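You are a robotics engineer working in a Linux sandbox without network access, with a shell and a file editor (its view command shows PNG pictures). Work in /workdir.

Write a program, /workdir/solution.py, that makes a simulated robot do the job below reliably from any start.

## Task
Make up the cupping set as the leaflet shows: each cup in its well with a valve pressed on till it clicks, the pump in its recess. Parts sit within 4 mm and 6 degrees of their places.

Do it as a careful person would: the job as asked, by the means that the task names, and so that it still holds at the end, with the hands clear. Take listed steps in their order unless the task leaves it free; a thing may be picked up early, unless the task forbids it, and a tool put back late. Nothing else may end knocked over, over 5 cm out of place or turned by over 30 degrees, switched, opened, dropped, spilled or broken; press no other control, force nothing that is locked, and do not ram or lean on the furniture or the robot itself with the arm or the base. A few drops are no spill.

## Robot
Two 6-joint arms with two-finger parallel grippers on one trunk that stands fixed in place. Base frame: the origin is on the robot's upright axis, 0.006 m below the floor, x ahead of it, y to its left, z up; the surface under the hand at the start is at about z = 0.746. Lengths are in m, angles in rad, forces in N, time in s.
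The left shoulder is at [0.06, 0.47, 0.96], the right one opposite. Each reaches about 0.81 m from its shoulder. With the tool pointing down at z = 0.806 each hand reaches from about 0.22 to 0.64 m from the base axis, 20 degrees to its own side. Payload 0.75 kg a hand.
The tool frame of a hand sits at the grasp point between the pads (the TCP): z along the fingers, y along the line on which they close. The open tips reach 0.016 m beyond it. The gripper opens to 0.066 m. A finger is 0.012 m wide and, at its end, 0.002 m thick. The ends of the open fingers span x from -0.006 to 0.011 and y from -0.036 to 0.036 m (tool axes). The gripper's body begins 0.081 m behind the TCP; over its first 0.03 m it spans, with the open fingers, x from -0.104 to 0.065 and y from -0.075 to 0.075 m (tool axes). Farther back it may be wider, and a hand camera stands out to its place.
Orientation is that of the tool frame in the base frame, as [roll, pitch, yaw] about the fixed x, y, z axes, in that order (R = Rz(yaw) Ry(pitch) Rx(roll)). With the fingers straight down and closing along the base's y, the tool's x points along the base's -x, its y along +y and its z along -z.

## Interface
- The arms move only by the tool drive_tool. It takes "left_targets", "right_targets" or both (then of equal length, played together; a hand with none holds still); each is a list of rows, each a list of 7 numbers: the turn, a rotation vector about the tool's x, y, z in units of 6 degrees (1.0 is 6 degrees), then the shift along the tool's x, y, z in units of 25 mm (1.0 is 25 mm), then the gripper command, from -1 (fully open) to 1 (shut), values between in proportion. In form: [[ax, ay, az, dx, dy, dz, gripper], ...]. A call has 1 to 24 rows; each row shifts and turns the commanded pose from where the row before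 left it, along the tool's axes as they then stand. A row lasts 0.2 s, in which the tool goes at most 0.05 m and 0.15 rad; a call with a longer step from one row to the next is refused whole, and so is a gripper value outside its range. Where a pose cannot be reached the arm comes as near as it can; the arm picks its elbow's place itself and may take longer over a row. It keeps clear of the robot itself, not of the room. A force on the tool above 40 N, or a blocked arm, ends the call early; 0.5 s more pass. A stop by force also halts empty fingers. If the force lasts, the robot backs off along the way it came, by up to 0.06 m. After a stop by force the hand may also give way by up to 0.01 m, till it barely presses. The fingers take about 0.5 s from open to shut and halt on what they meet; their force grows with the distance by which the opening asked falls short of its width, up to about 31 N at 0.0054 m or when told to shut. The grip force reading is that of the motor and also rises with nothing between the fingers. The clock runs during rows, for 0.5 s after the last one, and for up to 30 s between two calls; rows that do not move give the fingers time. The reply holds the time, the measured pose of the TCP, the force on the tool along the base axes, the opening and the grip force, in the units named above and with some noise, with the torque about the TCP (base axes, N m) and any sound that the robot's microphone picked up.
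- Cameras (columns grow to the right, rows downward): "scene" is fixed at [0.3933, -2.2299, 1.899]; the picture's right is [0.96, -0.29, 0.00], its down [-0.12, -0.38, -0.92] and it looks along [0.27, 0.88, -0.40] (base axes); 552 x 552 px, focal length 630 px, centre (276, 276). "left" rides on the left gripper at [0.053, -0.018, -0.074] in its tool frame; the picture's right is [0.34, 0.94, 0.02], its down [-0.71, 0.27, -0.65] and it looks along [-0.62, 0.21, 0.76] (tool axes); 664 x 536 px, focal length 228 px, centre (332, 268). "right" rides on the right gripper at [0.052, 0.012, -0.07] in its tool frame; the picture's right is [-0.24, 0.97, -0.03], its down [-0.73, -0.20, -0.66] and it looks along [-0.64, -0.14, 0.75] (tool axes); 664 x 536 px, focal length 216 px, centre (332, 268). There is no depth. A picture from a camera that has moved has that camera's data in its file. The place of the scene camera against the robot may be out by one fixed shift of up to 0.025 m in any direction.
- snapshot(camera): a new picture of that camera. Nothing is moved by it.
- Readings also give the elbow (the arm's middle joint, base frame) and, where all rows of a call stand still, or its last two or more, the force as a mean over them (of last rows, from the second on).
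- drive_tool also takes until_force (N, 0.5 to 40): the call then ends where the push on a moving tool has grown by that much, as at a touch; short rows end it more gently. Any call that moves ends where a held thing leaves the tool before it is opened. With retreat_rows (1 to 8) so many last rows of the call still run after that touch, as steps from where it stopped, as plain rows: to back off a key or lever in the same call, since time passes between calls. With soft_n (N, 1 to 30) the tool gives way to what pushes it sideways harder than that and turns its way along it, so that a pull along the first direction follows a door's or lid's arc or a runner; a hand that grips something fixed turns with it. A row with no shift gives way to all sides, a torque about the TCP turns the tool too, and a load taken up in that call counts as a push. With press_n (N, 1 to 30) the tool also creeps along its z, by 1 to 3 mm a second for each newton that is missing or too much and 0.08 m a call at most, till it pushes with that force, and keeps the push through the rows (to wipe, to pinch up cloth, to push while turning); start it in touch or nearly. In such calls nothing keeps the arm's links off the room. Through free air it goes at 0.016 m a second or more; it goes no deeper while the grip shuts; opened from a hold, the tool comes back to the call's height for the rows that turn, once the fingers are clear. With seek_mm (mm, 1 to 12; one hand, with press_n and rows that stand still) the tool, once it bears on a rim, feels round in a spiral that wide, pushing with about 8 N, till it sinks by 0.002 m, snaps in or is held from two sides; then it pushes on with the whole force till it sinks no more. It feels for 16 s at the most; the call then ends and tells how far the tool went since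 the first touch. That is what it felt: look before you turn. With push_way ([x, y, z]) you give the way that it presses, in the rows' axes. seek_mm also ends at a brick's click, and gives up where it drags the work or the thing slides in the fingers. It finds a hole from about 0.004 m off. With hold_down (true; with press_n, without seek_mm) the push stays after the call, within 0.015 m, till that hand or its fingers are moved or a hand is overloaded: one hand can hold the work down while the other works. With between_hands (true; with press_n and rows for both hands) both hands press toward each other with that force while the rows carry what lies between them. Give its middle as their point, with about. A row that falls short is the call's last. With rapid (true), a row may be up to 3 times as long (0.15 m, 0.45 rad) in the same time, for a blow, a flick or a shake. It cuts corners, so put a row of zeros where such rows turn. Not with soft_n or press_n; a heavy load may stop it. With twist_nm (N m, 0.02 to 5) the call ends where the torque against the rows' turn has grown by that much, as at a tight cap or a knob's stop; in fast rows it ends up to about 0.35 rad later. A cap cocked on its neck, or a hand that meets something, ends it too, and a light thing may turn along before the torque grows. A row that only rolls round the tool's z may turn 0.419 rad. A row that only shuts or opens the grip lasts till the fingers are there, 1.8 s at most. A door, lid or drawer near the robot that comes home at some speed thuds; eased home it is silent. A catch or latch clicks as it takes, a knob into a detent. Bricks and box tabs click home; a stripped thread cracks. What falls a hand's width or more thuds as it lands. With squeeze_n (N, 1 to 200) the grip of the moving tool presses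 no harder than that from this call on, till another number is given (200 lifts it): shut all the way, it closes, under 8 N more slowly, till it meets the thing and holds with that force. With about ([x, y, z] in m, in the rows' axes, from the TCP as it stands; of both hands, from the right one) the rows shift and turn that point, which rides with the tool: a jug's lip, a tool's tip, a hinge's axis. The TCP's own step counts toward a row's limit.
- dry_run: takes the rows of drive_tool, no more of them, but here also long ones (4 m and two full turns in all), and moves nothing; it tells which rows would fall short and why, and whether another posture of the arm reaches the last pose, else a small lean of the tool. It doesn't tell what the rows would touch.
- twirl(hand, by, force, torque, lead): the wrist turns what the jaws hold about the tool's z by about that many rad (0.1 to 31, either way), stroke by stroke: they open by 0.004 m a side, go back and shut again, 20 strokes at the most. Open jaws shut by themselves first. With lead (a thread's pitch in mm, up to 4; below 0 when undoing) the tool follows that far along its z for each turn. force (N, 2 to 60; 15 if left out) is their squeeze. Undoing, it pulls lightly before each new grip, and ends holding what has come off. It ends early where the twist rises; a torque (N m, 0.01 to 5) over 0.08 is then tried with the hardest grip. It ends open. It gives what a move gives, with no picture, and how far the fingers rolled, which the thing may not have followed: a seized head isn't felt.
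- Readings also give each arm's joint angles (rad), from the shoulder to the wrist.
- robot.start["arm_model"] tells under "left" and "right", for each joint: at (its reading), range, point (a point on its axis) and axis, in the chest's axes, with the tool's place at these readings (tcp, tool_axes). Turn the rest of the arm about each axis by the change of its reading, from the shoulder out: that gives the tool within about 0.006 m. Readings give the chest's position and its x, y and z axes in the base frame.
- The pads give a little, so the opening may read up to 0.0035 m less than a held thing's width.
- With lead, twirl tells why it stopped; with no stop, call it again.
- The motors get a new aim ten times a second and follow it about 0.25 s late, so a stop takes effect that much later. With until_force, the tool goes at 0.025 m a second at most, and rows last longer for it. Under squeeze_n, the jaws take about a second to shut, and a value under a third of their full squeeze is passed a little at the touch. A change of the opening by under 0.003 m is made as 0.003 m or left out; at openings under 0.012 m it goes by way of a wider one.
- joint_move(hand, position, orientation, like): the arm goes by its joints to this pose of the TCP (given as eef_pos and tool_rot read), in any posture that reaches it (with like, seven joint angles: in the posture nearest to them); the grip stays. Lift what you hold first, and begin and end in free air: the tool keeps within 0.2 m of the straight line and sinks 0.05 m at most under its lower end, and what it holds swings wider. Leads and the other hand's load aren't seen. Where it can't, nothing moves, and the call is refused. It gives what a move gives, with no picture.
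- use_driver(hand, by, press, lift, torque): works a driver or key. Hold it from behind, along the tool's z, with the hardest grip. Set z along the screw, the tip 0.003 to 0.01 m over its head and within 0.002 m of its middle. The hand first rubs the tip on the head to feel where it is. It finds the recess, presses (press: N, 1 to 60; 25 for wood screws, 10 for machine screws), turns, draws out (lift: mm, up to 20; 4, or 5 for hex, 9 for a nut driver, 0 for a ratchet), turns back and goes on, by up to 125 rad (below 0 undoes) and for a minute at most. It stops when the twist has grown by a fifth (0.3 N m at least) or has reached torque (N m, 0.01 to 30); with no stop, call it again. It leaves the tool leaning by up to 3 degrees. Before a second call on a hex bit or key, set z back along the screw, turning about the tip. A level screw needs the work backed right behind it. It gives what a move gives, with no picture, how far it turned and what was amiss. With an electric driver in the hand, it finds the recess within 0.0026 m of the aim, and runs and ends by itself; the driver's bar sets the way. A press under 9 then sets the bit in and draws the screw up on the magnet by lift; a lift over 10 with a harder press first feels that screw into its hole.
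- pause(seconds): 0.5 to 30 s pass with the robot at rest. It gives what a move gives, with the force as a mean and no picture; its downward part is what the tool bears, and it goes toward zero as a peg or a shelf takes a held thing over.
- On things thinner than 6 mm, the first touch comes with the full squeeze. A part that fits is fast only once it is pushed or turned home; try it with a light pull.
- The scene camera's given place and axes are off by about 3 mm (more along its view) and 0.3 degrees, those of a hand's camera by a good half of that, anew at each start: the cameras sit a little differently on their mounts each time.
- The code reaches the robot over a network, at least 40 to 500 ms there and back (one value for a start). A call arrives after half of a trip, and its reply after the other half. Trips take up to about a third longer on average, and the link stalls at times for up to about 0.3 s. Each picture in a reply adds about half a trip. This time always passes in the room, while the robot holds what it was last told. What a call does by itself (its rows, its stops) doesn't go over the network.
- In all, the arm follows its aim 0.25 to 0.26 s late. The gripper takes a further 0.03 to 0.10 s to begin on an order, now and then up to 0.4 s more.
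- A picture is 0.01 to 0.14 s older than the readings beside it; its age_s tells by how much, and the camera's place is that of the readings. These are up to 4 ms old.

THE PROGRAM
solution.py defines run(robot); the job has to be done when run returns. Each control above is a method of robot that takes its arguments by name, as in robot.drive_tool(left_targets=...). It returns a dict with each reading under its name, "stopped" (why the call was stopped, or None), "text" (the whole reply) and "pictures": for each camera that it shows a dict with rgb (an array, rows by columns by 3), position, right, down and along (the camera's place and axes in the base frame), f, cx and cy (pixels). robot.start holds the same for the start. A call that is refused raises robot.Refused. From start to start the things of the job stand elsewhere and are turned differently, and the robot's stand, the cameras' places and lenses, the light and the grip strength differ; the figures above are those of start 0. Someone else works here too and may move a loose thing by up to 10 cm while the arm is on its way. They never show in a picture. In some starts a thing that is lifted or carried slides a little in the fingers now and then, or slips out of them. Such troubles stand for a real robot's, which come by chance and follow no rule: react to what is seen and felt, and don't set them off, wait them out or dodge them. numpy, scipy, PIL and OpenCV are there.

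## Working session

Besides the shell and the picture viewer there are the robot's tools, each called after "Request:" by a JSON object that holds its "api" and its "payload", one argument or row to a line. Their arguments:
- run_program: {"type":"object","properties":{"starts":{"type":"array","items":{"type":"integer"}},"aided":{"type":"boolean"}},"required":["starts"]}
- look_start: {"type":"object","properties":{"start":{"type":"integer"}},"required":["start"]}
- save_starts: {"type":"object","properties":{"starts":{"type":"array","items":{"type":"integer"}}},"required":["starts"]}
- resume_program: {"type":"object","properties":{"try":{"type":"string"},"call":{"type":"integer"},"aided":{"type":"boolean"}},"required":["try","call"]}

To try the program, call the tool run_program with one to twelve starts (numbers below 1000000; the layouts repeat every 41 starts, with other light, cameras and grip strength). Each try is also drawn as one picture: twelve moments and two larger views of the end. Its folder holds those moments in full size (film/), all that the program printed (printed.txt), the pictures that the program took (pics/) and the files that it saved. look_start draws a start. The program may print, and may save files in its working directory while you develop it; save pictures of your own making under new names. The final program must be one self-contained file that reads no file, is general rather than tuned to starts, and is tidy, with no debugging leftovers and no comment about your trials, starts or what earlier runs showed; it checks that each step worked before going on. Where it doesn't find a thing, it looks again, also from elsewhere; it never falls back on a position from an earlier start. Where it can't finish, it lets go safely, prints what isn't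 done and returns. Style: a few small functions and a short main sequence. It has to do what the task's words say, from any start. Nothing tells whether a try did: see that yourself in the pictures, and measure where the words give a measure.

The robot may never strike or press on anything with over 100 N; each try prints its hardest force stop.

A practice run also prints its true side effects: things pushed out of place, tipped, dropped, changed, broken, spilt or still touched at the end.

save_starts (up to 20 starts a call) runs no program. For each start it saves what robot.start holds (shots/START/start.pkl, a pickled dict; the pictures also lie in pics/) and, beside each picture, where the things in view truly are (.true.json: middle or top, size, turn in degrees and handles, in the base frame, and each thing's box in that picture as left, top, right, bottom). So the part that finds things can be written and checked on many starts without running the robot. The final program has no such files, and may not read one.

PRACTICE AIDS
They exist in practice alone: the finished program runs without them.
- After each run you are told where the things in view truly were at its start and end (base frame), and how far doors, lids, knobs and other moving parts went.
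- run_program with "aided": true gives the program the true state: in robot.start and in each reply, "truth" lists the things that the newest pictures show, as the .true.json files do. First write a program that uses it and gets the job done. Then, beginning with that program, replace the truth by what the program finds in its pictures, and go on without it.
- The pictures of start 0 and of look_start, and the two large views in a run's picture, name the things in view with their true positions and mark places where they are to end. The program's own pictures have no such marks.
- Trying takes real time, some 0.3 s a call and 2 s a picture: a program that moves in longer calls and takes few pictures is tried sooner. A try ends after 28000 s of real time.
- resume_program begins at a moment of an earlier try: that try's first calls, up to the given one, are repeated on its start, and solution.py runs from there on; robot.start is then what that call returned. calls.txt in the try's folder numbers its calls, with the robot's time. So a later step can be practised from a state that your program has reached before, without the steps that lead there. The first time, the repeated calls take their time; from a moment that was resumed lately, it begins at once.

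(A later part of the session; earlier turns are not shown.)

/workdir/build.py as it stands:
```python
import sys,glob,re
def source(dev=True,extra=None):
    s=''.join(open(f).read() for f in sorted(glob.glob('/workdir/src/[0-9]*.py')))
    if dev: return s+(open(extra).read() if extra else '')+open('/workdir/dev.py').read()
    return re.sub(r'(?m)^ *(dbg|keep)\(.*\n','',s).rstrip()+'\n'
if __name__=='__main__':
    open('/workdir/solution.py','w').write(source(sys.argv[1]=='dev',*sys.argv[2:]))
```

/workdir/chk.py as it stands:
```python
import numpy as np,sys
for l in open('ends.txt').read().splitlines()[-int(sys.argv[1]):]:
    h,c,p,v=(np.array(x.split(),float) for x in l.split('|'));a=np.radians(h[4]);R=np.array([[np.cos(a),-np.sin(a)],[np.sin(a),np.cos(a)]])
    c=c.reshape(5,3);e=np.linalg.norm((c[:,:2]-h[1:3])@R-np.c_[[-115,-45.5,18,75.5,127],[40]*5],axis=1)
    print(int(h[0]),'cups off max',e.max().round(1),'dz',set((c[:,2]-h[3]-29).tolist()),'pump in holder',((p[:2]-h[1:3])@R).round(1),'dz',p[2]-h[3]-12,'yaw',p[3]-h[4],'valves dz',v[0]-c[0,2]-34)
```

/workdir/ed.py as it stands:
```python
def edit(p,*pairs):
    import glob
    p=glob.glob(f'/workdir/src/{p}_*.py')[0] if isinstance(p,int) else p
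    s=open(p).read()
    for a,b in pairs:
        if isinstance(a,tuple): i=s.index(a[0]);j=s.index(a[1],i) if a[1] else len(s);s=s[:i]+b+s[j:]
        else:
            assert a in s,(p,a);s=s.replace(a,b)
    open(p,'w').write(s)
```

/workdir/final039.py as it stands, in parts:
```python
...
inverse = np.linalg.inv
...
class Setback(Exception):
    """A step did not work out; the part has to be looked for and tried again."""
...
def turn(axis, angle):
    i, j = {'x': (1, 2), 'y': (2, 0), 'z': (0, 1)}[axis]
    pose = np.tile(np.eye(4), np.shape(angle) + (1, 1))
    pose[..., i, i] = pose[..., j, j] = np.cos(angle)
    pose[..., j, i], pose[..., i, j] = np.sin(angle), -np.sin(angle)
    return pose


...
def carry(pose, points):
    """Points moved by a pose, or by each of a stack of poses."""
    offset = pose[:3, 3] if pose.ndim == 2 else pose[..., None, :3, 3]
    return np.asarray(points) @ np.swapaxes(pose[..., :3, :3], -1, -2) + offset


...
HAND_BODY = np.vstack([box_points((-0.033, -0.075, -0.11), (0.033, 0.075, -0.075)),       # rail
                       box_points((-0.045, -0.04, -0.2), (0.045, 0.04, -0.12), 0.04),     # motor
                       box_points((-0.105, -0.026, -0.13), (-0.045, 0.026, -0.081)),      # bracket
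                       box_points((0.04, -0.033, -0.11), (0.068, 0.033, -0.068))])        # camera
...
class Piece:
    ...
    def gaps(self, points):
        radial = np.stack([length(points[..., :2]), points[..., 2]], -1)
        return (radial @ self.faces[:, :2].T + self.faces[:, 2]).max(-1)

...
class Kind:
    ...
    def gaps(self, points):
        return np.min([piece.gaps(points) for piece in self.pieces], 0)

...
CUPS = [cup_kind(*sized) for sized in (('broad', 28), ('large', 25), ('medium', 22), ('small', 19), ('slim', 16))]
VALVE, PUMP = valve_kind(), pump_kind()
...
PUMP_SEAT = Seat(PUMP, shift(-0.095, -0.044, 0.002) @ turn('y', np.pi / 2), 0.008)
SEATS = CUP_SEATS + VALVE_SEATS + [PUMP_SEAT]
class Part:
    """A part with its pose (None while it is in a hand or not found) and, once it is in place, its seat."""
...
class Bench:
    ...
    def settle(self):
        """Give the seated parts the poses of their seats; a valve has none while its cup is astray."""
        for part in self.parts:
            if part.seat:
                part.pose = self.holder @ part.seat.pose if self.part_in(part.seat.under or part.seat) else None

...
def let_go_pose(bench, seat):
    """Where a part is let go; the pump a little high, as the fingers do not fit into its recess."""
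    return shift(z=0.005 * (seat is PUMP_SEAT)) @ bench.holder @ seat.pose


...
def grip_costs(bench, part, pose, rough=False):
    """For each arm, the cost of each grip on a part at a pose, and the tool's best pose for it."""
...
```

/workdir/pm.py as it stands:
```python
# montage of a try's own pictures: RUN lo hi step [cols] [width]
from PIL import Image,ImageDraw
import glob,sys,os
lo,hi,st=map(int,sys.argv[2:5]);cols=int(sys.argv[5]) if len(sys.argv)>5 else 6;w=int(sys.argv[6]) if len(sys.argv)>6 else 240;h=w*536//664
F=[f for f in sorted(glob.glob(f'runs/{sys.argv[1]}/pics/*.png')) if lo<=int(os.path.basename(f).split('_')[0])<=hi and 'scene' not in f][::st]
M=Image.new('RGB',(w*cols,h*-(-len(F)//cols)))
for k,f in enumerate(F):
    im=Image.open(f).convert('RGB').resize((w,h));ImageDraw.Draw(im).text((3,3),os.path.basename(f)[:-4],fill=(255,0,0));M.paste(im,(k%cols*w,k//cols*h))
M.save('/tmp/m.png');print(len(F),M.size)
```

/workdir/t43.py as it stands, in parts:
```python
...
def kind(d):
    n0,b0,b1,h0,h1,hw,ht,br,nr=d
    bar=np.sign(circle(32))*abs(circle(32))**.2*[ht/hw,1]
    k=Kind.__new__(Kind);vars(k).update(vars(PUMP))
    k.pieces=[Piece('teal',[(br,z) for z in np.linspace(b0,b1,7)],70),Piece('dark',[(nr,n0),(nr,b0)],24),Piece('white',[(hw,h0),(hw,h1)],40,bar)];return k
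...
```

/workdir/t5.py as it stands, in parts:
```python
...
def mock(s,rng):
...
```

Request:
{"api": "run_program", "payload": {
  "starts": [2017,2018,2019,2020,2021,2022,2023,2024]
}}

```text
start 2017: the program ran to its end; ended at 1266 s after 601 calls; force stops 1, the hardest at 48 N; side effects: none; picture: runs/040_start2017/film.png
truly, at the start (base frame, m): cupping holder middle [0.407, -0.156, 0.748], turned -99.0 degrees; broad vacuum cup middle [0.463, 0.127, 0.778], turned -90.0 degrees; large vacuum cup middle [0.388, 0.159, 0.778], turned -94.0 degrees; medium vacuum cup middle [0.453, 0.221, 0.778], turned 118.0 degrees; small vacuum cup middle [0.382, 0.075, 0.778], turned -94.0 degrees; slim vacuum cup middle [0.369, 0.248, 0.778], turned 94.0 degrees; hand pump middle [0.38, -0.474, 0.761], turned 85.0 degrees; red valve middle [0.307, -0.36, 0.757], turned 80.0 degrees; red valve middle [0.299, -0.407, 0.757], turned 80.0 degrees; red valve middle [0.266, -0.493, 0.754], turned -82.0 degrees; red valve middle [0.37, -0.6, 0.747], turned -123.0 degrees; red valve middle [0.273, -0.596, 0.745], turned -106.0 degrees; valve board middle [0.338, -0.463, 0.741], turned -100.0 degrees; vacuum cup board middle [0.433, 0.154, 0.741], turned -94.0 degrees
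truly, at the end (base frame, m): cupping holder middle [0.407, -0.156, 0.748], turned -99.0 degrees; broad vacuum cup middle [0.465, -0.049, 0.777], turned 8.0 degrees; large vacuum cup middle [0.452, -0.117, 0.777], turned -134.0 degrees; medium vacuum cup middle [0.444, -0.178, 0.777], turned 61.0 degrees; small vacuum cup middle [0.435, -0.236, 0.777], turned -143.0 degrees; slim vacuum cup middle [0.426, -0.286, 0.777], turned 32.0 degrees; hand pump middle [0.364, -0.15, 0.76], turned -99.0 degrees; red valve middle [0.465, -0.049, 0.811], turned -159.0 degrees; red valve middle [0.452, -0.117, 0.811], turned 107.0 degrees; red valve middle [0.435, -0.236, 0.811], turned -135.0 degrees; red valve middle [0.426, -0.286, 0.811], turned -109.0 degrees; red valve middle [0.444, -0.178, 0.811], turned -82.0 degrees; valve board middle [0.338, -0.462, 0.741], turned -100.0 degrees
Setback: stopped in row 13 (right hand): the force on the tool passed its limit at 48 N (the readings are from after the stop); the commanded pose is now the measured one.
The set is made up.

start 2018: the program ran to its end; ended at 1238 s after 581 calls; force stops 0; side effects: none; picture: runs/040_start2018/film.png
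truly, at the start (base frame, m): cupping holder middle [0.412, -0.049, 0.743], turned -84.0 degrees; broad vacuum cup middle [0.377, 0.248, 0.773], turned 14.0 degrees; large vacuum cup middle [0.304, 0.263, 0.773], turned -83.0 degrees; medium vacuum cup middle [0.389, 0.336, 0.773], turned -139.0 degrees; small vacuum cup middle [0.427, 0.168, 0.773], turned 115.0 degrees; slim vacuum cup middle [0.269, 0.352, 0.773], turned -132.0 degrees; hand pump middle [0.439, -0.352, 0.756], turned 94.0 degrees; red valve middle [0.418, -0.241, 0.749], turned 125.0 degrees; red valve middle [0.384, -0.452, 0.749], turned 170.0 degrees; red valve middle [0.391, -0.362, 0.752], turned -62.0 degrees; red valve middle [0.401, -0.395, 0.752], turned 106.0 degrees; red valve middle [0.454, -0.521, 0.74], turned 46.0 degrees; valve board middle [0.422, -0.359, 0.736], turned -83.0 degrees; cupping set leaflet middle [0.701, -0.147, 0.865], turned -72.0 degrees; vacuum cup board middle [0.349, 0.267, 0.736], turned -83.0 degrees
truly, at the end (base frame, m): cupping holder middle [0.412, -0.049, 0.743], turned -84.0 degrees; broad vacuum cup middle [0.441, 0.068, 0.772], turned 1.0 degrees; large vacuum cup middle [0.447, 0.0, 0.772], turned -95.0 degrees; medium vacuum cup middle [0.453, -0.064, 0.772], turned 24.0 degrees; small vacuum cup middle [0.46, -0.119, 0.772], turned 45.0 degrees; slim vacuum cup middle [0.466, -0.172, 0.772], turned 141.0 degrees; hand pump middle [0.369, -0.054, 0.755], turned -83.0 degrees; red valve middle [0.46, -0.119, 0.806], turned -124.0 degrees; red valve middle [0.466, -0.172, 0.806], turned -99.0 degrees; red valve middle [0.447, 0.0, 0.806], turned 11.0 degrees; red valve middle [0.453, -0.064, 0.806], turned 162.0 degrees; red valve middle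 [0.441, 0.068, 0.806], turned -124.0 degrees; valve board middle [0.422, -0.359, 0.736], turned -83.0 degrees; vacuum cup board middle [0.349, 0.267, 0.736], turned -83.0 degrees
The set is made up.

start 2019: the program ran to its end; ended at 1481 s after 704 calls; force stops 0; side effects: none; picture: runs/040_start2019/film.png
truly, at the start (base frame, m): cupping holder middle [0.549, -0.066, 0.752], turned -93.0 degrees; broad vacuum cup middle [0.589, 0.201, 0.783], turned 17.0 degrees; large vacuum cup middle [0.502, 0.254, 0.783], turned -91.0 degrees; medium vacuum cup middle [0.599, 0.284, 0.783], turned 108.0 degrees; small vacuum cup middle [0.478, 0.354, 0.783], turned 170.0 degrees; slim vacuum cup middle [0.534, 0.331, 0.783], turned -119.0 degrees; hand pump middle [0.541, -0.393, 0.765], turned 90.0 degrees; red valve middle [0.42, -0.467, 0.75], turned -178.0 degrees; red valve middle [0.468, -0.329, 0.761], turned 87.0 degrees; red valve middle [0.481, -0.435, 0.759], turned -19.0 degrees; red valve middle [0.541, -0.234, 0.75], turned -85.0 degrees; red valve middle [0.575, -0.518, 0.75], turned 175.0 degrees; valve board middle [0.514, -0.379, 0.746], turned -93.0 degrees; vacuum cup board middle [0.547, 0.251, 0.746], turned -91.0 degrees
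truly, at the end (base frame, m): cupping holder middle [0.549, -0.065, 0.752], turned -93.0 degrees; broad vacuum cup middle [0.595, 0.046, 0.782], turned -14.0 degrees; large vacuum cup middle [0.59, -0.022, 0.782], turned -126.0 degrees; medium vacuum cup middle [0.588, -0.085, 0.782], turned 55.0 degrees; small vacuum cup middle [0.584, -0.142, 0.782], turned 113.0 degrees; slim vacuum cup middle [0.584, -0.193, 0.782], turned 175.0 degrees; hand pump middle [0.504, -0.066, 0.764], turned -93.0 degrees; red valve middle [0.588, -0.085, 0.816], turned -128.0 degrees; red valve middle [0.59, -0.022, 0.816], turned 110.0 degrees; red valve middle [0.595, 0.046, 0.816], turned 158.0 degrees; red valve middle [0.584, -0.142, 0.816], turned 20.0 degrees; red valve middle [0.584, -0.193, 0.816], turned 37.0 degrees; valve board middle [0.514, -0.379, 0.746], turned -93.0 degrees; vacuum cup board middle [0.547, 0.251, 0.746], turned -91.0 degrees
Setback: the valve slipped out of the fingers.
The set is made up.

start 2020: the program ran to its end; ended at 1355 s after 573 calls; force stops 0; side effects: none; picture: runs/040_start2020/film.png
truly, at the start (base frame, m): cupping holder middle [0.461, 0.048, 0.758], turned -89.0 degrees; broad vacuum cup middle [0.464, 0.296, 0.788], turned -43.0 degrees; large vacuum cup middle [0.378, 0.356, 0.788], turned -86.0 degrees; medium vacuum cup middle [0.456, 0.391, 0.788], turned 5.0 degrees; small vacuum cup middle [0.36, 0.468, 0.788], turned -79.0 degrees; slim vacuum cup middle [0.372, 0.419, 0.788], turned -113.0 degrees; hand pump middle [0.519, -0.252, 0.771], turned -105.0 degrees; red valve middle [0.407, -0.183, 0.767], turned 95.0 degrees; red valve middle [0.468, -0.291, 0.764], turned -6.0 degrees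; red valve middle [0.403, -0.389, 0.764], turned -139.0 degrees; red valve middle [0.423, -0.31, 0.764], turned -138.0 degrees; red valve middle [0.463, -0.414, 0.755], turned 28.0 degrees; valve board middle [0.463, -0.274, 0.751], turned -85.0 degrees; vacuum cup board middle [0.423, 0.358, 0.751], turned -86.0 degrees
truly, at the end (base frame, m): cupping holder middle [0.461, 0.048, 0.758], turned -89.0 degrees; broad vacuum cup middle [0.498, 0.163, 0.787], turned -57.0 degrees; large vacuum cup middle [0.5, 0.092, 0.787], turned -106.0 degrees; medium vacuum cup middle [0.502, 0.032, 0.787], turned -30.0 degrees; small vacuum cup middle [0.504, -0.026, 0.787], turned 29.0 degrees; slim vacuum cup middle [0.505, -0.078, 0.787], turned 179.0 degrees; hand pump middle [0.417, 0.046, 0.77], turned -89.0 degrees; red valve middle [0.504, -0.026, 0.821], turned 101.0 degrees; red valve middle [0.505, -0.078, 0.821], turned -158.0 degrees; red valve middle [0.498, 0.163, 0.821], turned 128.0 degrees; red valve middle [0.5, 0.092, 0.821], turned 123.0 degrees; red valve middle [0.502, 0.032, 0.821], turned 56.0 degrees; vacuum cup board middle [0.423, 0.358, 0.751], turned -86.0 degrees; valve board middle [0.463, -0.275, 0.751], turned -85.0 degrees
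The set is made up.

start 2021: the program ran to its end; ended at 1328 s after 573 calls; force stops 0; side effects: none; picture: runs/040_start2021/film.png
truly, at the start (base frame, m): cupping holder middle [0.506, 0.072, 0.746], turned -89.0 degrees; broad vacuum cup middle [0.501, 0.363, 0.776], turned -31.0 degrees; large vacuum cup middle [0.446, 0.42, 0.776], turned -83.0 degrees; medium vacuum cup middle [0.507, 0.451, 0.776], turned -156.0 degrees; small vacuum cup middle [0.522, 0.272, 0.776], turned 179.0 degrees; slim vacuum cup middle [0.423, 0.481, 0.776], turned -33.0 degrees; hand pump middle [0.513, -0.244, 0.759], turned -80.0 degrees; red valve middle [0.445, -0.144, 0.755], turned 92.0 degrees; red valve middle [0.446, -0.192, 0.755], turned 92.0 degrees; red valve middle [0.551, -0.346, 0.753], turned 54.0 degrees; red valve middle [0.555, -0.123, 0.753], turned -170.0 degrees; red valve middle [0.502, -0.382, 0.744], turned -84.0 degrees; valve board middle [0.496, -0.238, 0.74], turned -88.0 degrees; vacuum cup board middle [0.475, 0.386, 0.74], turned -88.0 degrees
truly, at the end (base frame, m): cupping holder middle [0.506, 0.072, 0.746], turned -89.0 degrees; broad vacuum cup middle [0.546, 0.188, 0.775], turned -47.0 degrees; large vacuum cup middle [0.546, 0.117, 0.775], turned -109.0 degrees; medium vacuum cup middle [0.545, 0.053, 0.775], turned 136.0 degrees; small vacuum cup middle [0.547, -0.002, 0.775], turned -83.0 degrees; slim vacuum cup middle [0.548, -0.055, 0.775], turned -105.0 degrees; hand pump middle [0.463, 0.071, 0.758], turned -89.0 degrees; red valve middle [0.546, 0.117, 0.81], turned 127.0 degrees; red valve middle [0.547, -0.002, 0.81], turned -51.0 degrees; red valve middle [0.546, 0.188, 0.81], turned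 137.0 degrees; red valve middle [0.545, 0.053, 0.81], turned -160.0 degrees; red valve middle [0.548, -0.055, 0.81], turned -61.0 degrees; vacuum cup board middle [0.476, 0.386, 0.74], turned -88.0 degrees; valve board middle [0.494, -0.236, 0.74], turned -88.0 degrees
The set is made up.

start 2022: the program ran to its end; ended at 1424 s after 654 calls; force stops 0; side effects: none; picture: runs/040_start2022/film.png
truly, at the start (base frame, m): cupping holder middle [0.52, 0.037, 0.741], turned -80.0 degrees; broad vacuum cup middle [0.476, 0.296, 0.771], turned 9.0 degrees; large vacuum cup middle [0.397, 0.331, 0.771], turned -80.0 degrees; medium vacuum cup middle [0.456, 0.424, 0.771], turned -1.0 degrees; small vacuum cup middle [0.412, 0.248, 0.771], turned -80.0 degrees; slim vacuum cup middle [0.474, 0.355, 0.771], turned -72.0 degrees; hand pump middle [0.593, -0.283, 0.754], turned -77.0 degrees; red valve middle [0.596, -0.123, 0.739], turned 106.0 degrees; red valve middle [0.516, -0.292, 0.748], turned -28.0 degrees; vacuum cup board middle [0.442, 0.337, 0.735], turned -80.0 degrees; valve board middle [0.566, -0.274, 0.735], turned -81.0 degrees
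truly, at the end (base frame, m): cupping holder middle [0.52, 0.037, 0.741], turned -80.0 degrees; broad vacuum cup middle [0.543, 0.156, 0.77], turned -3.0 degrees; large vacuum cup middle [0.554, 0.087, 0.77], turned -65.0 degrees; medium vacuum cup middle [0.564, 0.026, 0.77], turned 116.0 degrees; small vacuum cup middle [0.574, -0.032, 0.77], turned -102.0 degrees; slim vacuum cup middle [0.582, -0.081, 0.77], turned -141.0 degrees; hand pump middle [0.477, 0.03, 0.753], turned -80.0 degrees; red valve middle [0.564, 0.026, 0.805], turned -150.0 degrees; red valve middle [0.543, 0.156, 0.805], turned -71.0 degrees; red valve middle [0.554, 0.087, 0.805], turned 154.0 degrees; red valve middle [0.574, -0.032, 0.805], turned -155.0 degrees; red valve middle [0.582, -0.081, 0.805], turned -133.0 degrees; vacuum cup board middle [0.442, 0.337, 0.735], turned -80.0 degrees; valve board middle [0.566, -0.274, 0.735], turned -81.0 degrees
Setback: the valve is not where it was expected.
Setback: the fingers do not get down beside the valve.
Setback: the fingers do not get down beside the valve.
The set is made up.

start 2023: the program ran to its end; ended at 1284 s after 611 calls; force stops 0; side effects: none; picture: runs/040_start2023/film.png
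truly, at the start (base frame, m): cupping holder middle [0.455, 0.12, 0.746], turned -81.0 degrees; broad vacuum cup middle [0.413, 0.453, 0.776], turned -65.0 degrees; large vacuum cup middle [0.325, 0.426, 0.776], turned -85.0 degrees; medium vacuum cup middle [0.363, 0.51, 0.776], turned 26.0 degrees; small vacuum cup middle [0.427, 0.37, 0.776], turned 159.0 degrees; slim vacuum cup middle [0.298, 0.498, 0.776], turned 14.0 degrees; hand pump middle [0.488, -0.197, 0.759], turned 104.0 degrees; red valve middle [0.464, -0.072, 0.743], turned 19.0 degrees; red valve middle [0.357, -0.307, 0.743], turned 65.0 degrees; red valve middle [0.4, -0.24, 0.752], turned 97.0 degrees; red valve middle [0.426, -0.287, 0.752], turned -124.0 degrees; valve board middle [0.453, -0.205, 0.739], turned -84.0 degrees; vacuum cup board middle [0.37, 0.428, 0.739], turned -85.0 degrees
truly, at the end (base frame, m): cupping holder middle [0.455, 0.12, 0.746], turned -81.0 degrees; broad vacuum cup middle [0.476, 0.241, 0.775], turned -90.0 degrees; large vacuum cup middle [0.488, 0.17, 0.775], turned -111.0 degrees; medium vacuum cup middle [0.498, 0.108, 0.775], turned -18.0 degrees; small vacuum cup middle [0.506, 0.051, 0.775], turned 163.0 degrees; slim vacuum cup middle [0.513, 0.001, 0.775], turned 119.0 degrees; hand pump middle [0.411, 0.112, 0.758], turned -81.0 degrees; red valve middle [0.476, 0.241, 0.809], turned 159.0 degrees; red valve middle [0.488, 0.17, 0.809], turned -115.0 degrees; red valve middle [0.513, 0.001, 0.809], turned -146.0 degrees; red valve middle [0.506, 0.051, 0.809], turned 117.0 degrees; red valve middle [0.498, 0.108, 0.809], turned 92.0 degrees; vacuum cup board middle [0.37, 0.428, 0.739], turned -85.0 degrees; valve board middle [0.453, -0.205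, 0.739], turned -84.0 degrees
Setback: the pump slipped out of the fingers.
The set is made up.

start 2024: the program ran to its end; ended at 1358 s after 660 calls; force stops 0; side effects: none; picture: runs/040_start2024/film.png
truly, at the start (base frame, m): cupping holder middle [0.413, 0.117, 0.75], turned -76.0 degrees; broad vacuum cup middle [0.393, 0.389, 0.78], turned 114.0 degrees; large vacuum cup middle [0.264, 0.389, 0.78], turned -72.0 degrees; medium vacuum cup middle [0.308, 0.489, 0.78], turned -166.0 degrees; small vacuum cup middle [0.29, 0.309, 0.78], turned -72.0 degrees; slim vacuum cup middle [0.269, 0.45, 0.78], turned 16.0 degrees; hand pump middle [0.471, -0.206, 0.763], turned 103.0 degrees; red valve middle [0.395, -0.258, 0.756], turned 16.0 degrees; red valve middle [0.408, -0.168, 0.759], turned 97.0 degrees; red valve middle [0.407, -0.304, 0.756], turned -103.0 degrees; red valve middle [0.436, -0.261, 0.756], turned -157.0 degrees; red valve middle [0.476, -0.323, 0.756], turned 178.0 degrees; vacuum cup board middle [0.307, 0.401, 0.743], turned -72.0 degrees; valve board middle [0.461, -0.21, 0.743], turned -83.0 degrees; cupping set leaflet middle [0.738, 0.206, 0.872], turned -81.0 degrees
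truly, at the end (base frame, m): cupping holder middle [0.413, 0.117, 0.75], turned -76.0 degrees; broad vacuum cup middle [0.426, 0.238, 0.779], turned 100.0 degrees; large vacuum cup middle [0.442, 0.171, 0.779], turned -86.0 degrees; medium vacuum cup middle [0.457, 0.108, 0.779], turned 146.0 degrees; small vacuum cup middle [0.471, 0.054, 0.779], turned -98.0 degrees; slim vacuum cup middle [0.483, 0.005, 0.779], turned 116.0 degrees; hand pump middle [0.372, 0.104, 0.762], turned -76.0 degrees; red valve middle [0.471, 0.054, 0.813], turned -115.0 degrees; red valve middle [0.483, 0.005, 0.813], turned 133.0 degrees; red valve middle [0.426, 0.238, 0.813], turned 163.0 degrees; red valve middle [0.457, 0.108, 0.813], turned 123.0 degrees; red valve middle [0.442, 0.171, 0.813], turned 131.0 degrees; vacuum cup board middle [0.307, 0.401, 0.743], turned -72.0 degrees; valve board middle [0.461, -0.209, 0.743], turned -84.0 degrees
The set is made up.
```

```bash
cd /workdir && cat >> ends.txt <<'E'
2017 407 -156 748 -99 | 465 -49 777 452 -117 777 444 -178 777 435 -236 777 426 -286 777 | 364 -150 760 -99 | 811
2018 412 -49 743 -84 | 441 68 772 447 0 772 453 -64 772 460 -119 772 466 -172 772 | 369 -54 755 -83 | 806
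2019 549 -65 752 -93 | 595 46 782 590 -22 782 588 -85 782 584 -142 782 584 -193 782 | 504 -66 764 -93 | 816
2020 461 48 758 -89 | 498 163 787 500 92 787 502 32 787 504 -26 787 505 -78 787 | 417 46 770 -89 | 821
2021 506 72 746 -89 | 546 188 775 546 117 775 545 53 775 547 -2 775 548 -55 775 | 463 71 758 -89 | 810
2022 520 37 741 -80 | 543 156 770 554 87 770 564 26 770 574 -32 770 582 -81 770 | 477 30 753 -80 | 805
2023 455 120 746 -81 | 476 241 775 488 170 775 498 108 775 506 51 775 513 1 775 | 411 112 758 -81 | 809
2024 413 117 750 -76 | 426 238 779 442 171 779 457 108 779 471 54 779 483 5 779 | 372 104 762 -76 | 813
E
python3 chk.py 8; grep -n joint_move runs/040_start2017/calls.txt; n=$(grep joint_move runs/040_start2017/calls.txt | sed -n 3p | cut -d' ' -f1); sed -n $((n-30)),$((n+14))p runs/040_start2017/calls.txt | awk '{printf "%s:%s:%s ", $1,$2,substr($4,1,4)}'
```

```text
2017 cups off max 2.1 dz {0.0} pump in holder [  0.8 -43.4] dz 0.0 yaw 0.0 valves dz 0.0
2018 cups off max 2.0 dz {0.0} pump in holder [  0.5 -43.3] dz 0.0 yaw 1.0 valves dz 0.0
2019 cups off max 1.9 dz {1.0} pump in holder [  3.4 -44.9] dz 0.0 yaw 0.0 valves dz 0.0
2020 cups off max 2.2 dz {0.0} pump in holder [  1.2 -44. ] dz 0.0 yaw 0.0 valves dz 0.0
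2021 cups off max 2.1 dz {0.0} pump in holder [  0.2 -43. ] dz 0.0 yaw 0.0 valves dz 1.0
2022 cups off max 3.8 dz {0.0} pump in holder [ -0.6 -43.6] dz 0.0 yaw 0.0 valves dz 1.0
2023 cups off max 1.4 dz {0.0} pump in holder [  1.  -44.7] dz 0.0 yaw 0.0 valves dz 0.0
2024 cups off max 2.0 dz {0.0} pump in holder [  2.7 -42.9] dz 0.0 yaw 0.0 valves dz 0.0
1:1 2.6 s joint_move
2:2 3.8 s joint_move
477:477 988.6 s joint_move
480:480 992.8 s joint_move
447:919.1:snap 448:919.3:snap 449:924.5:driv 450:927.5:driv 451:930.0:driv 452:934.4:driv 453:934.4:snap 454:940.1:driv 455:941.7:driv 456:941.8:snap 457:948.3:driv 458:950.9:driv 459:951.0:snap 460:952.7:driv 461:954.3:driv 462:956.3:driv 463:957.9:driv 464:959.2:driv 465:961.4:driv 466:965.8:driv 467:968.2:driv 468:973.6:driv 469:974.7:driv 470:976.3:driv 471:979.6:driv 472:983.8:driv 473:983.8:snap 474:984.1:snap 475:984.3:snap 476:987.8:driv 477:988.6:join 478:989.8:driv 479:992.0:driv 480:992.8:join 481:994.0:driv 482:998.3:driv 483:1001.3:driv 484:1006.9:driv 485:1010.1:driv 486:1014.4:driv 487:1017.0:driv 488:1018.6:driv 489:1020.2:driv 490:1021.8:driv 491:1023.4:driv 
```

```bash
cd /workdir && python3 - <<'E'
import glob,os
calls=[l.split() for l in open('runs/040_start2017/calls.txt')]
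snaps=[int(c[0]) for c in calls if c[3]=='snapshot']
F=[f for f in sorted(glob.glob('runs/040_start2017/pics/*.png')) if not os.path.basename(f).startswith('000')]
print(len(snaps),len(F));print([(s,os.path.basename(f)) for s,f in zip(snaps,F) if 440<s<530])
E
```

```text
159 159
[(447, '496_right.png'), (448, '497_left.png'), (453, '503_right.png'), (456, '506_right.png'), (459, '509_right.png'), (473, '524_left.png'), (474, '525_right.png'), (475, '526_left.png'), (496, '548_right.png'), (499, '551_right.png'), (502, '554_right.png'), (519, '572_right.png'), (522, '575_right.png'), (526, '579_right.png')]
```

```bash
cd /workdir && python3 pm.py 040_start2017 503 526 1 3 664; cat > solution.py <<'E'
def run(robot):
    print(robot.start['text'][:1500])
    robot.snapshot(camera='left'); robot.snapshot(camera='right')
E
```

```text
6 (1992, 1072)
```

Request:
{"api": "resume_program", "payload": {
  "try": "040_start2017",
  "call": 476
}}

```text
start 2017: the program ran to its end; ended at 988 s after 2 calls; force stops 1, the hardest at 48 N; side effects: vac holder is still touched; vac small valve is still touched; picture: runs/041_start2017/film.png
truly, at the start (base frame, m): cupping holder middle [0.407, -0.156, 0.748], turned -99.0 degrees; broad vacuum cup middle [0.463, 0.127, 0.778], turned -90.0 degrees; large vacuum cup middle [0.388, 0.159, 0.778], turned -94.0 degrees; medium vacuum cup middle [0.453, 0.221, 0.778], turned 118.0 degrees; small vacuum cup middle [0.382, 0.075, 0.778], turned -94.0 degrees; slim vacuum cup middle [0.369, 0.248, 0.778], turned 94.0 degrees; hand pump middle [0.38, -0.474, 0.761], turned 85.0 degrees; red valve middle [0.307, -0.36, 0.757], turned 80.0 degrees; red valve middle [0.299, -0.407, 0.757], turned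 80.0 degrees; red valve middle [0.266, -0.493, 0.754], turned -82.0 degrees; red valve middle [0.37, -0.6, 0.747], turned -123.0 degrees; red valve middle [0.273, -0.596, 0.745], turned -106.0 degrees; valve board middle [0.338, -0.463, 0.741], turned -100.0 degrees; vacuum cup board middle [0.433, 0.154, 0.741], turned -94.0 degrees
truly, at the end (base frame, m): cupping holder middle [0.407, -0.156, 0.748], turned -99.0 degrees; broad vacuum cup middle [0.465, -0.049, 0.777], turned 8.0 degrees; large vacuum cup middle [0.452, -0.118, 0.777], turned -134.0 degrees; medium vacuum cup middle [0.444, -0.178, 0.777], turned 61.0 degrees; small vacuum cup middle [0.435, -0.236, 0.777], turned -143.0 degrees; slim vacuum cup middle [0.427, -0.287, 0.777], turned 32.0 degrees; hand pump middle [0.38, -0.473, 0.761], turned 85.0 degrees; red valve middle [0.465, -0.049, 0.811], turned -159.0 degrees; red valve middle [0.452, -0.118, 0.811], turned 107.0 degrees; red valve middle [0.435, -0.236, 0.811], turned -135.0 degrees; red valve middle [0.443, -0.279, 0.817], turned -132.0 degrees; red valve middle [0.444, -0.178, 0.811], turned -82.0 degrees; valve board middle [0.338, -0.462, 0.741], turned -100.0 degrees; cupping set leaflet middle [0.69, -0.241, 0.869], turned -104.0 degrees; vacuum cup board middle [0.433, 0.154, 0.741], turned -94.0 degrees; triple wax heater middle [0.424, -0.283, 0.385], turned -70.0 degrees
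time_s: 987.8
left_eef_pos: [0.3815, -0.1619, 0.9184]
left_tool_rot: [3.068, 0.798, 1.944]
left_force: [1.7, -3.4, 1.1]
left_moment: [0.06, 0.08, 0.02]
left_opening: 0.0661
left_grasp_force: 0.1
left_joint angles: [1.101, 0.881, 0.0, 0.846, -0.009, 0.614, -0.061]
left_elbow: [0.1818, 0.2298, 1.105]
right_eef_pos: [0.4331, -0.2802, 0.8205]
right_tool_rot: [1.554, 1.531, 2.03]
right_force: [-9.4, -6.5, 12.6]
right_moment: [-0.79, 1.82, 0.33]
right_opening: 0.016
right_grasp_force: 32.9
right_joint angles: [0.468, 0.834, 0.0, 2.452, -0.009, -1.716, 0.038]
right_elbow: [0.2938, -0.352, 1.1179]
right joints allow a turn about the tool's z of: [2.967, -2.967]
chest position: [-0.0002, 0.0001, 0.96]
chest axes: [[1.0, 0.0, 0.0004], [0.0, 1.0, 0.0], [-0.0004, 0.0, 1.0]]
stops so far: 1, the hardest at 48 N
stopped in row 13 (right hand): the force on the tool passed its limit at 48 N (the readings are from after the stop); the commanded pose is now the measured one
```

View /tmp/m.png

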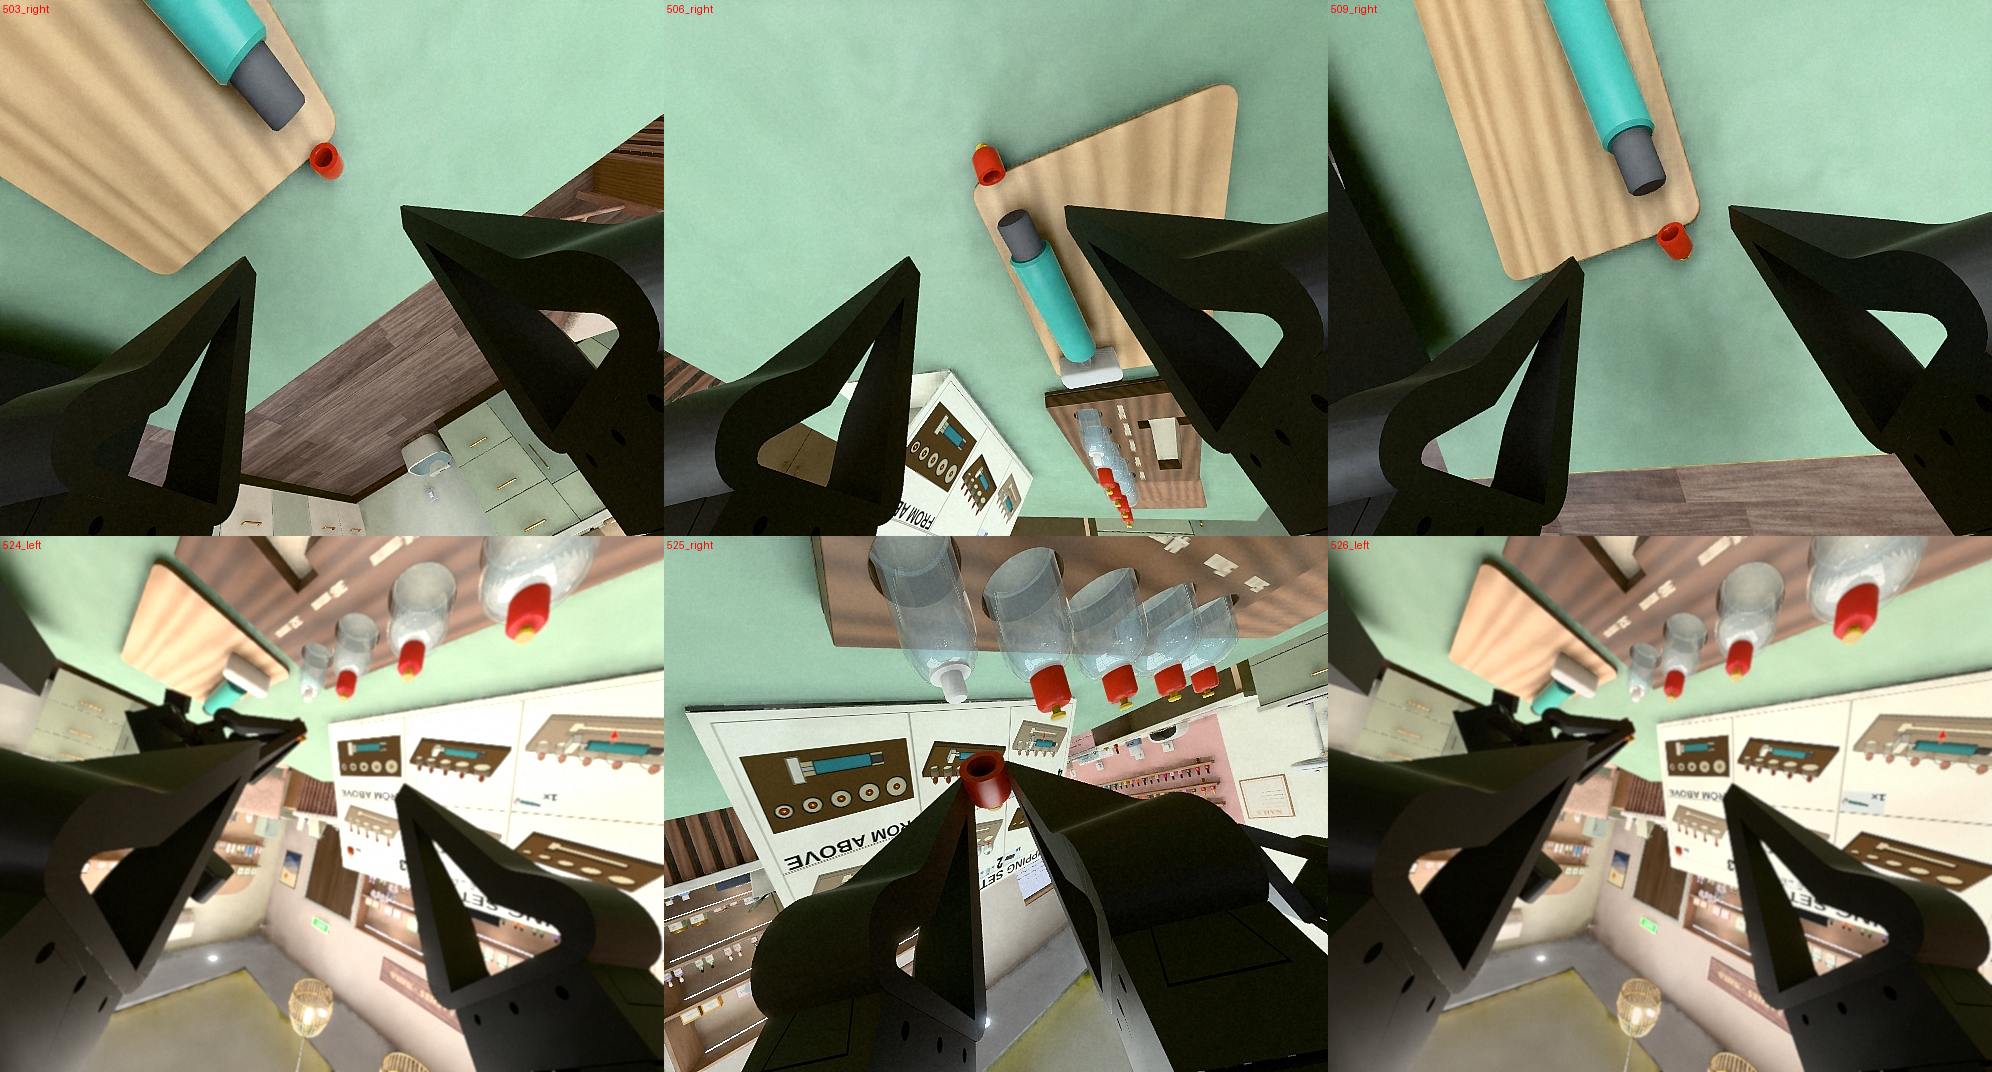

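```bash
cd /workdir && cp final039.py solution.py && cat > e_.py <<'E'
from ed import edit
edit(80,("""    return goal @ turn('z', np.pi * round(spin / np.pi) if seat is PUMP_SEAT else spin)
""","""    goal = goal @ turn('z', np.pi * round(spin / np.pi) if seat is PUMP_SEAT else spin)
    dbg('body gap', round(1000 * bench.gaps(carry(correction @ goal @ inverse(arm.hold), HAND_BODY)).min(), 1))
    if bench.gaps(carry(correction @ goal @ inverse(arm.hold), HAND_BODY)).min() < 0:
        raise Setback(f'the {seat.kind.name} has swung too far in the fingers')
    return goal
"""))
E
python3 e_.py; cat rp.py; sed -n 1,60p off.py
cat > t76.py <<'E'
from t5 import *
import collections
D=collections.defaultdict(list)
for s in range(0,41,2):
    b=mock(s,np.random.default_rng(s));b.parts=[Part(k) for k in CUPS+[VALVE]*5+[PUMP]]
    for p,seat in zip(b.parts,SEATS):
        for a,(c,t) in grip_costs(b,p,let_go_pose(b,seat)).items():
            c=c+p.kind.seating_drawbacks
            for i in np.flatnonzero(c<3):
                D[p.kind.name.split()[-1],int(round(np.degrees(np.arccos(-t[i,2,2]))/7)*7*np.sign(t[i,2,0]))].append((b.gaps(carry(t[i],HAND_BODY)).min()*1000,c[i]))
        p.seat=seat;b.settle()
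for k in sorted(D):
    v=np.array(D[k])
    if v[:,0].min()<15: print(k,len(v),v.min(0).round(1),np.median(v,0).round(1))
E
python3 t76.py
```

```text
import sys,off
from t3 import *
def replay(run_,stop=None,loud=False):
    off.KEEP=True;off.LOUD=loud;off.LOG.clear();off.KEPT.clear();off.NOTES.clear();L=load(run_)
    init=View.__init__
    def ini(s,arm,p): init(s,arm,p);s.rgb=p['rgb']
    View.__init__=ini
    try: off.run(Replay(L,stop))
    except End as e: print('end',e)
    View.__init__=init
    return L
def show(lo,hi,tags=None,size=330,cols=5,pad=.9):
    ims=[]
    for i,tag,k,P,W in off.KEPT:
        if lo<=i<=hi and (not tags or tag in tags):
            for v,pose in W:
                v.pose=pose;im=crop(v,k,P,size,pad=pad*(1.6 if k is VALVE else .8));cv2.putText(im,f'{i} {tag} {v.arm.side}',(3,14),0,.5,(255,0,0),1);ims.append(im)
    mont(ims,cols=cols)
if __name__=='__main__':
    lo,hi=int(sys.argv[2]),int(sys.argv[3]);replay(sys.argv[1],hi)
    print('\n'.join(n for n in off.NOTES if lo<=int(n[1:n.index(']')])<=hi and len(sys.argv)>5))
    show(lo,hi,sys.argv[4].split(',') if len(sys.argv)>4 and sys.argv[4]!='-' else None)
import pickle,glob,json,time
from PIL import Image
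from build import source
exec(source(True))
from mont import mont
import lay
def load(run):
    L=pickle.load(open(f'runs/{run}/log.pkl','rb'))
    F=sorted([f for f in glob.glob(f'runs/{run}/pics/*.png') if '/000_' not in f],key=lambda f:int(f.split('/')[-1].split('_')[0]))
    snaps=[e for e in L if e[0]=='snapshot']
    assert len(F)==len(snaps),(len(F),len(snaps))
    for f,e in zip(F,snaps):
        for p in e[2]['pictures'].values(): p['file']=f
    return L
def pic(e):
    (h,p),=e[2]['pictures'].items()
    return h,dict(p,rgb=np.array(Image.open(p['file']).convert('RGB')))
class End(BaseException): pass
class Replay:
    class Refused(Exception): pass
    def __init__(s,L,stop=None): s.L=L;s.i=0;s.start=L[0][2];s.replay=True;s.stop=stop or len(L)-1
    def __getattr__(s,name):
        def call(**kw):
            s.i+=1
            if s.i>s.stop or s.L[s.i][0]!=name: raise End(s.i)
            e=s.L[s.i]
            if isinstance(e[2],str): raise s.Refused(e[2])
            if name=='snapshot':
                h,p=pic(e);return dict(e[2],pictures={h:p})
            return e[2]
        return call
def views(L,bench,lo=0,hi=10**9):
    out=[];last=L[0][2]
    for i,e in enumerate(L[1:hi+1],1):
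        if e[0]=='snapshot':
            if i<lo: continue
            h,p=pic(e);arm=bench.arms[h=='right'];arm.reply=last;v=View(arm,p);v.i=i;v.rgb=p['rgb'];v.truth=e[2].get('truth');out.append(v)
        elif isinstance(e[2],dict): last=e[2]
    return out
def recal(V):
    for v in V: v.pose=v.calibrated(v.arm.error,v.arm.mount)
('cup', -70) 20 [3.2 1.9] [3.7 2.6]
('cup', -63) 62 [4.1 0.8] [6.1 1.2]
('cup', -56) 155 [4.8 0.2] [4.8 2. ]
('cup', -35) 140 [1.6 0. ] [40.3  0.5]
('cup', -28) 129 [10.1  0. ] [51.7  0.2]
('cup', 21) 114 [13.1  0.3] [45.7  0.5]
('cup', 28) 132 [5.6 0.4] [42.3  0.7]
('cup', 35) 140 [2.7 0.5] [27.  1.]
('cup', 42) 144 [8.5 0.6] [16.9  1.4]
('cup', 49) 78 [3.  0.8] [13.7  1.8]
('pump', -28) 51 [9.2 2. ] [13.5  2.4]
('pump', -21) 115 [14.6  1.4] [15.9  1.9]
('pump', 21) 116 [10.9  1.3] [16.4  1.9]
('pump', 28) 108 [5.5 1.7] [12.   2.5]
('valve', -70) 175 [6.6 0.3] [18.   0.5]
('valve', -63) 180 [7.4 0.2] [29.9  0.7]
('valve', -56) 178 [12.2  0.2] [40.6  1.3]
('valve', -49) 172 [7.9 0.1] [40.8  1. ]
('valve', -42) 162 [14.9  0.1] [35.4  0.6]
('valve', -35) 151 [14.6  0. ] [40.1  0.2]
('valve', 56) 178 [9.3 1. ] [14.   2.2]
('valve', 63) 68 [6.3 1.4] [11.6  2. ]
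```

```bash
cd /workdir && python3 build.py dev
```

```text
(no output)
```

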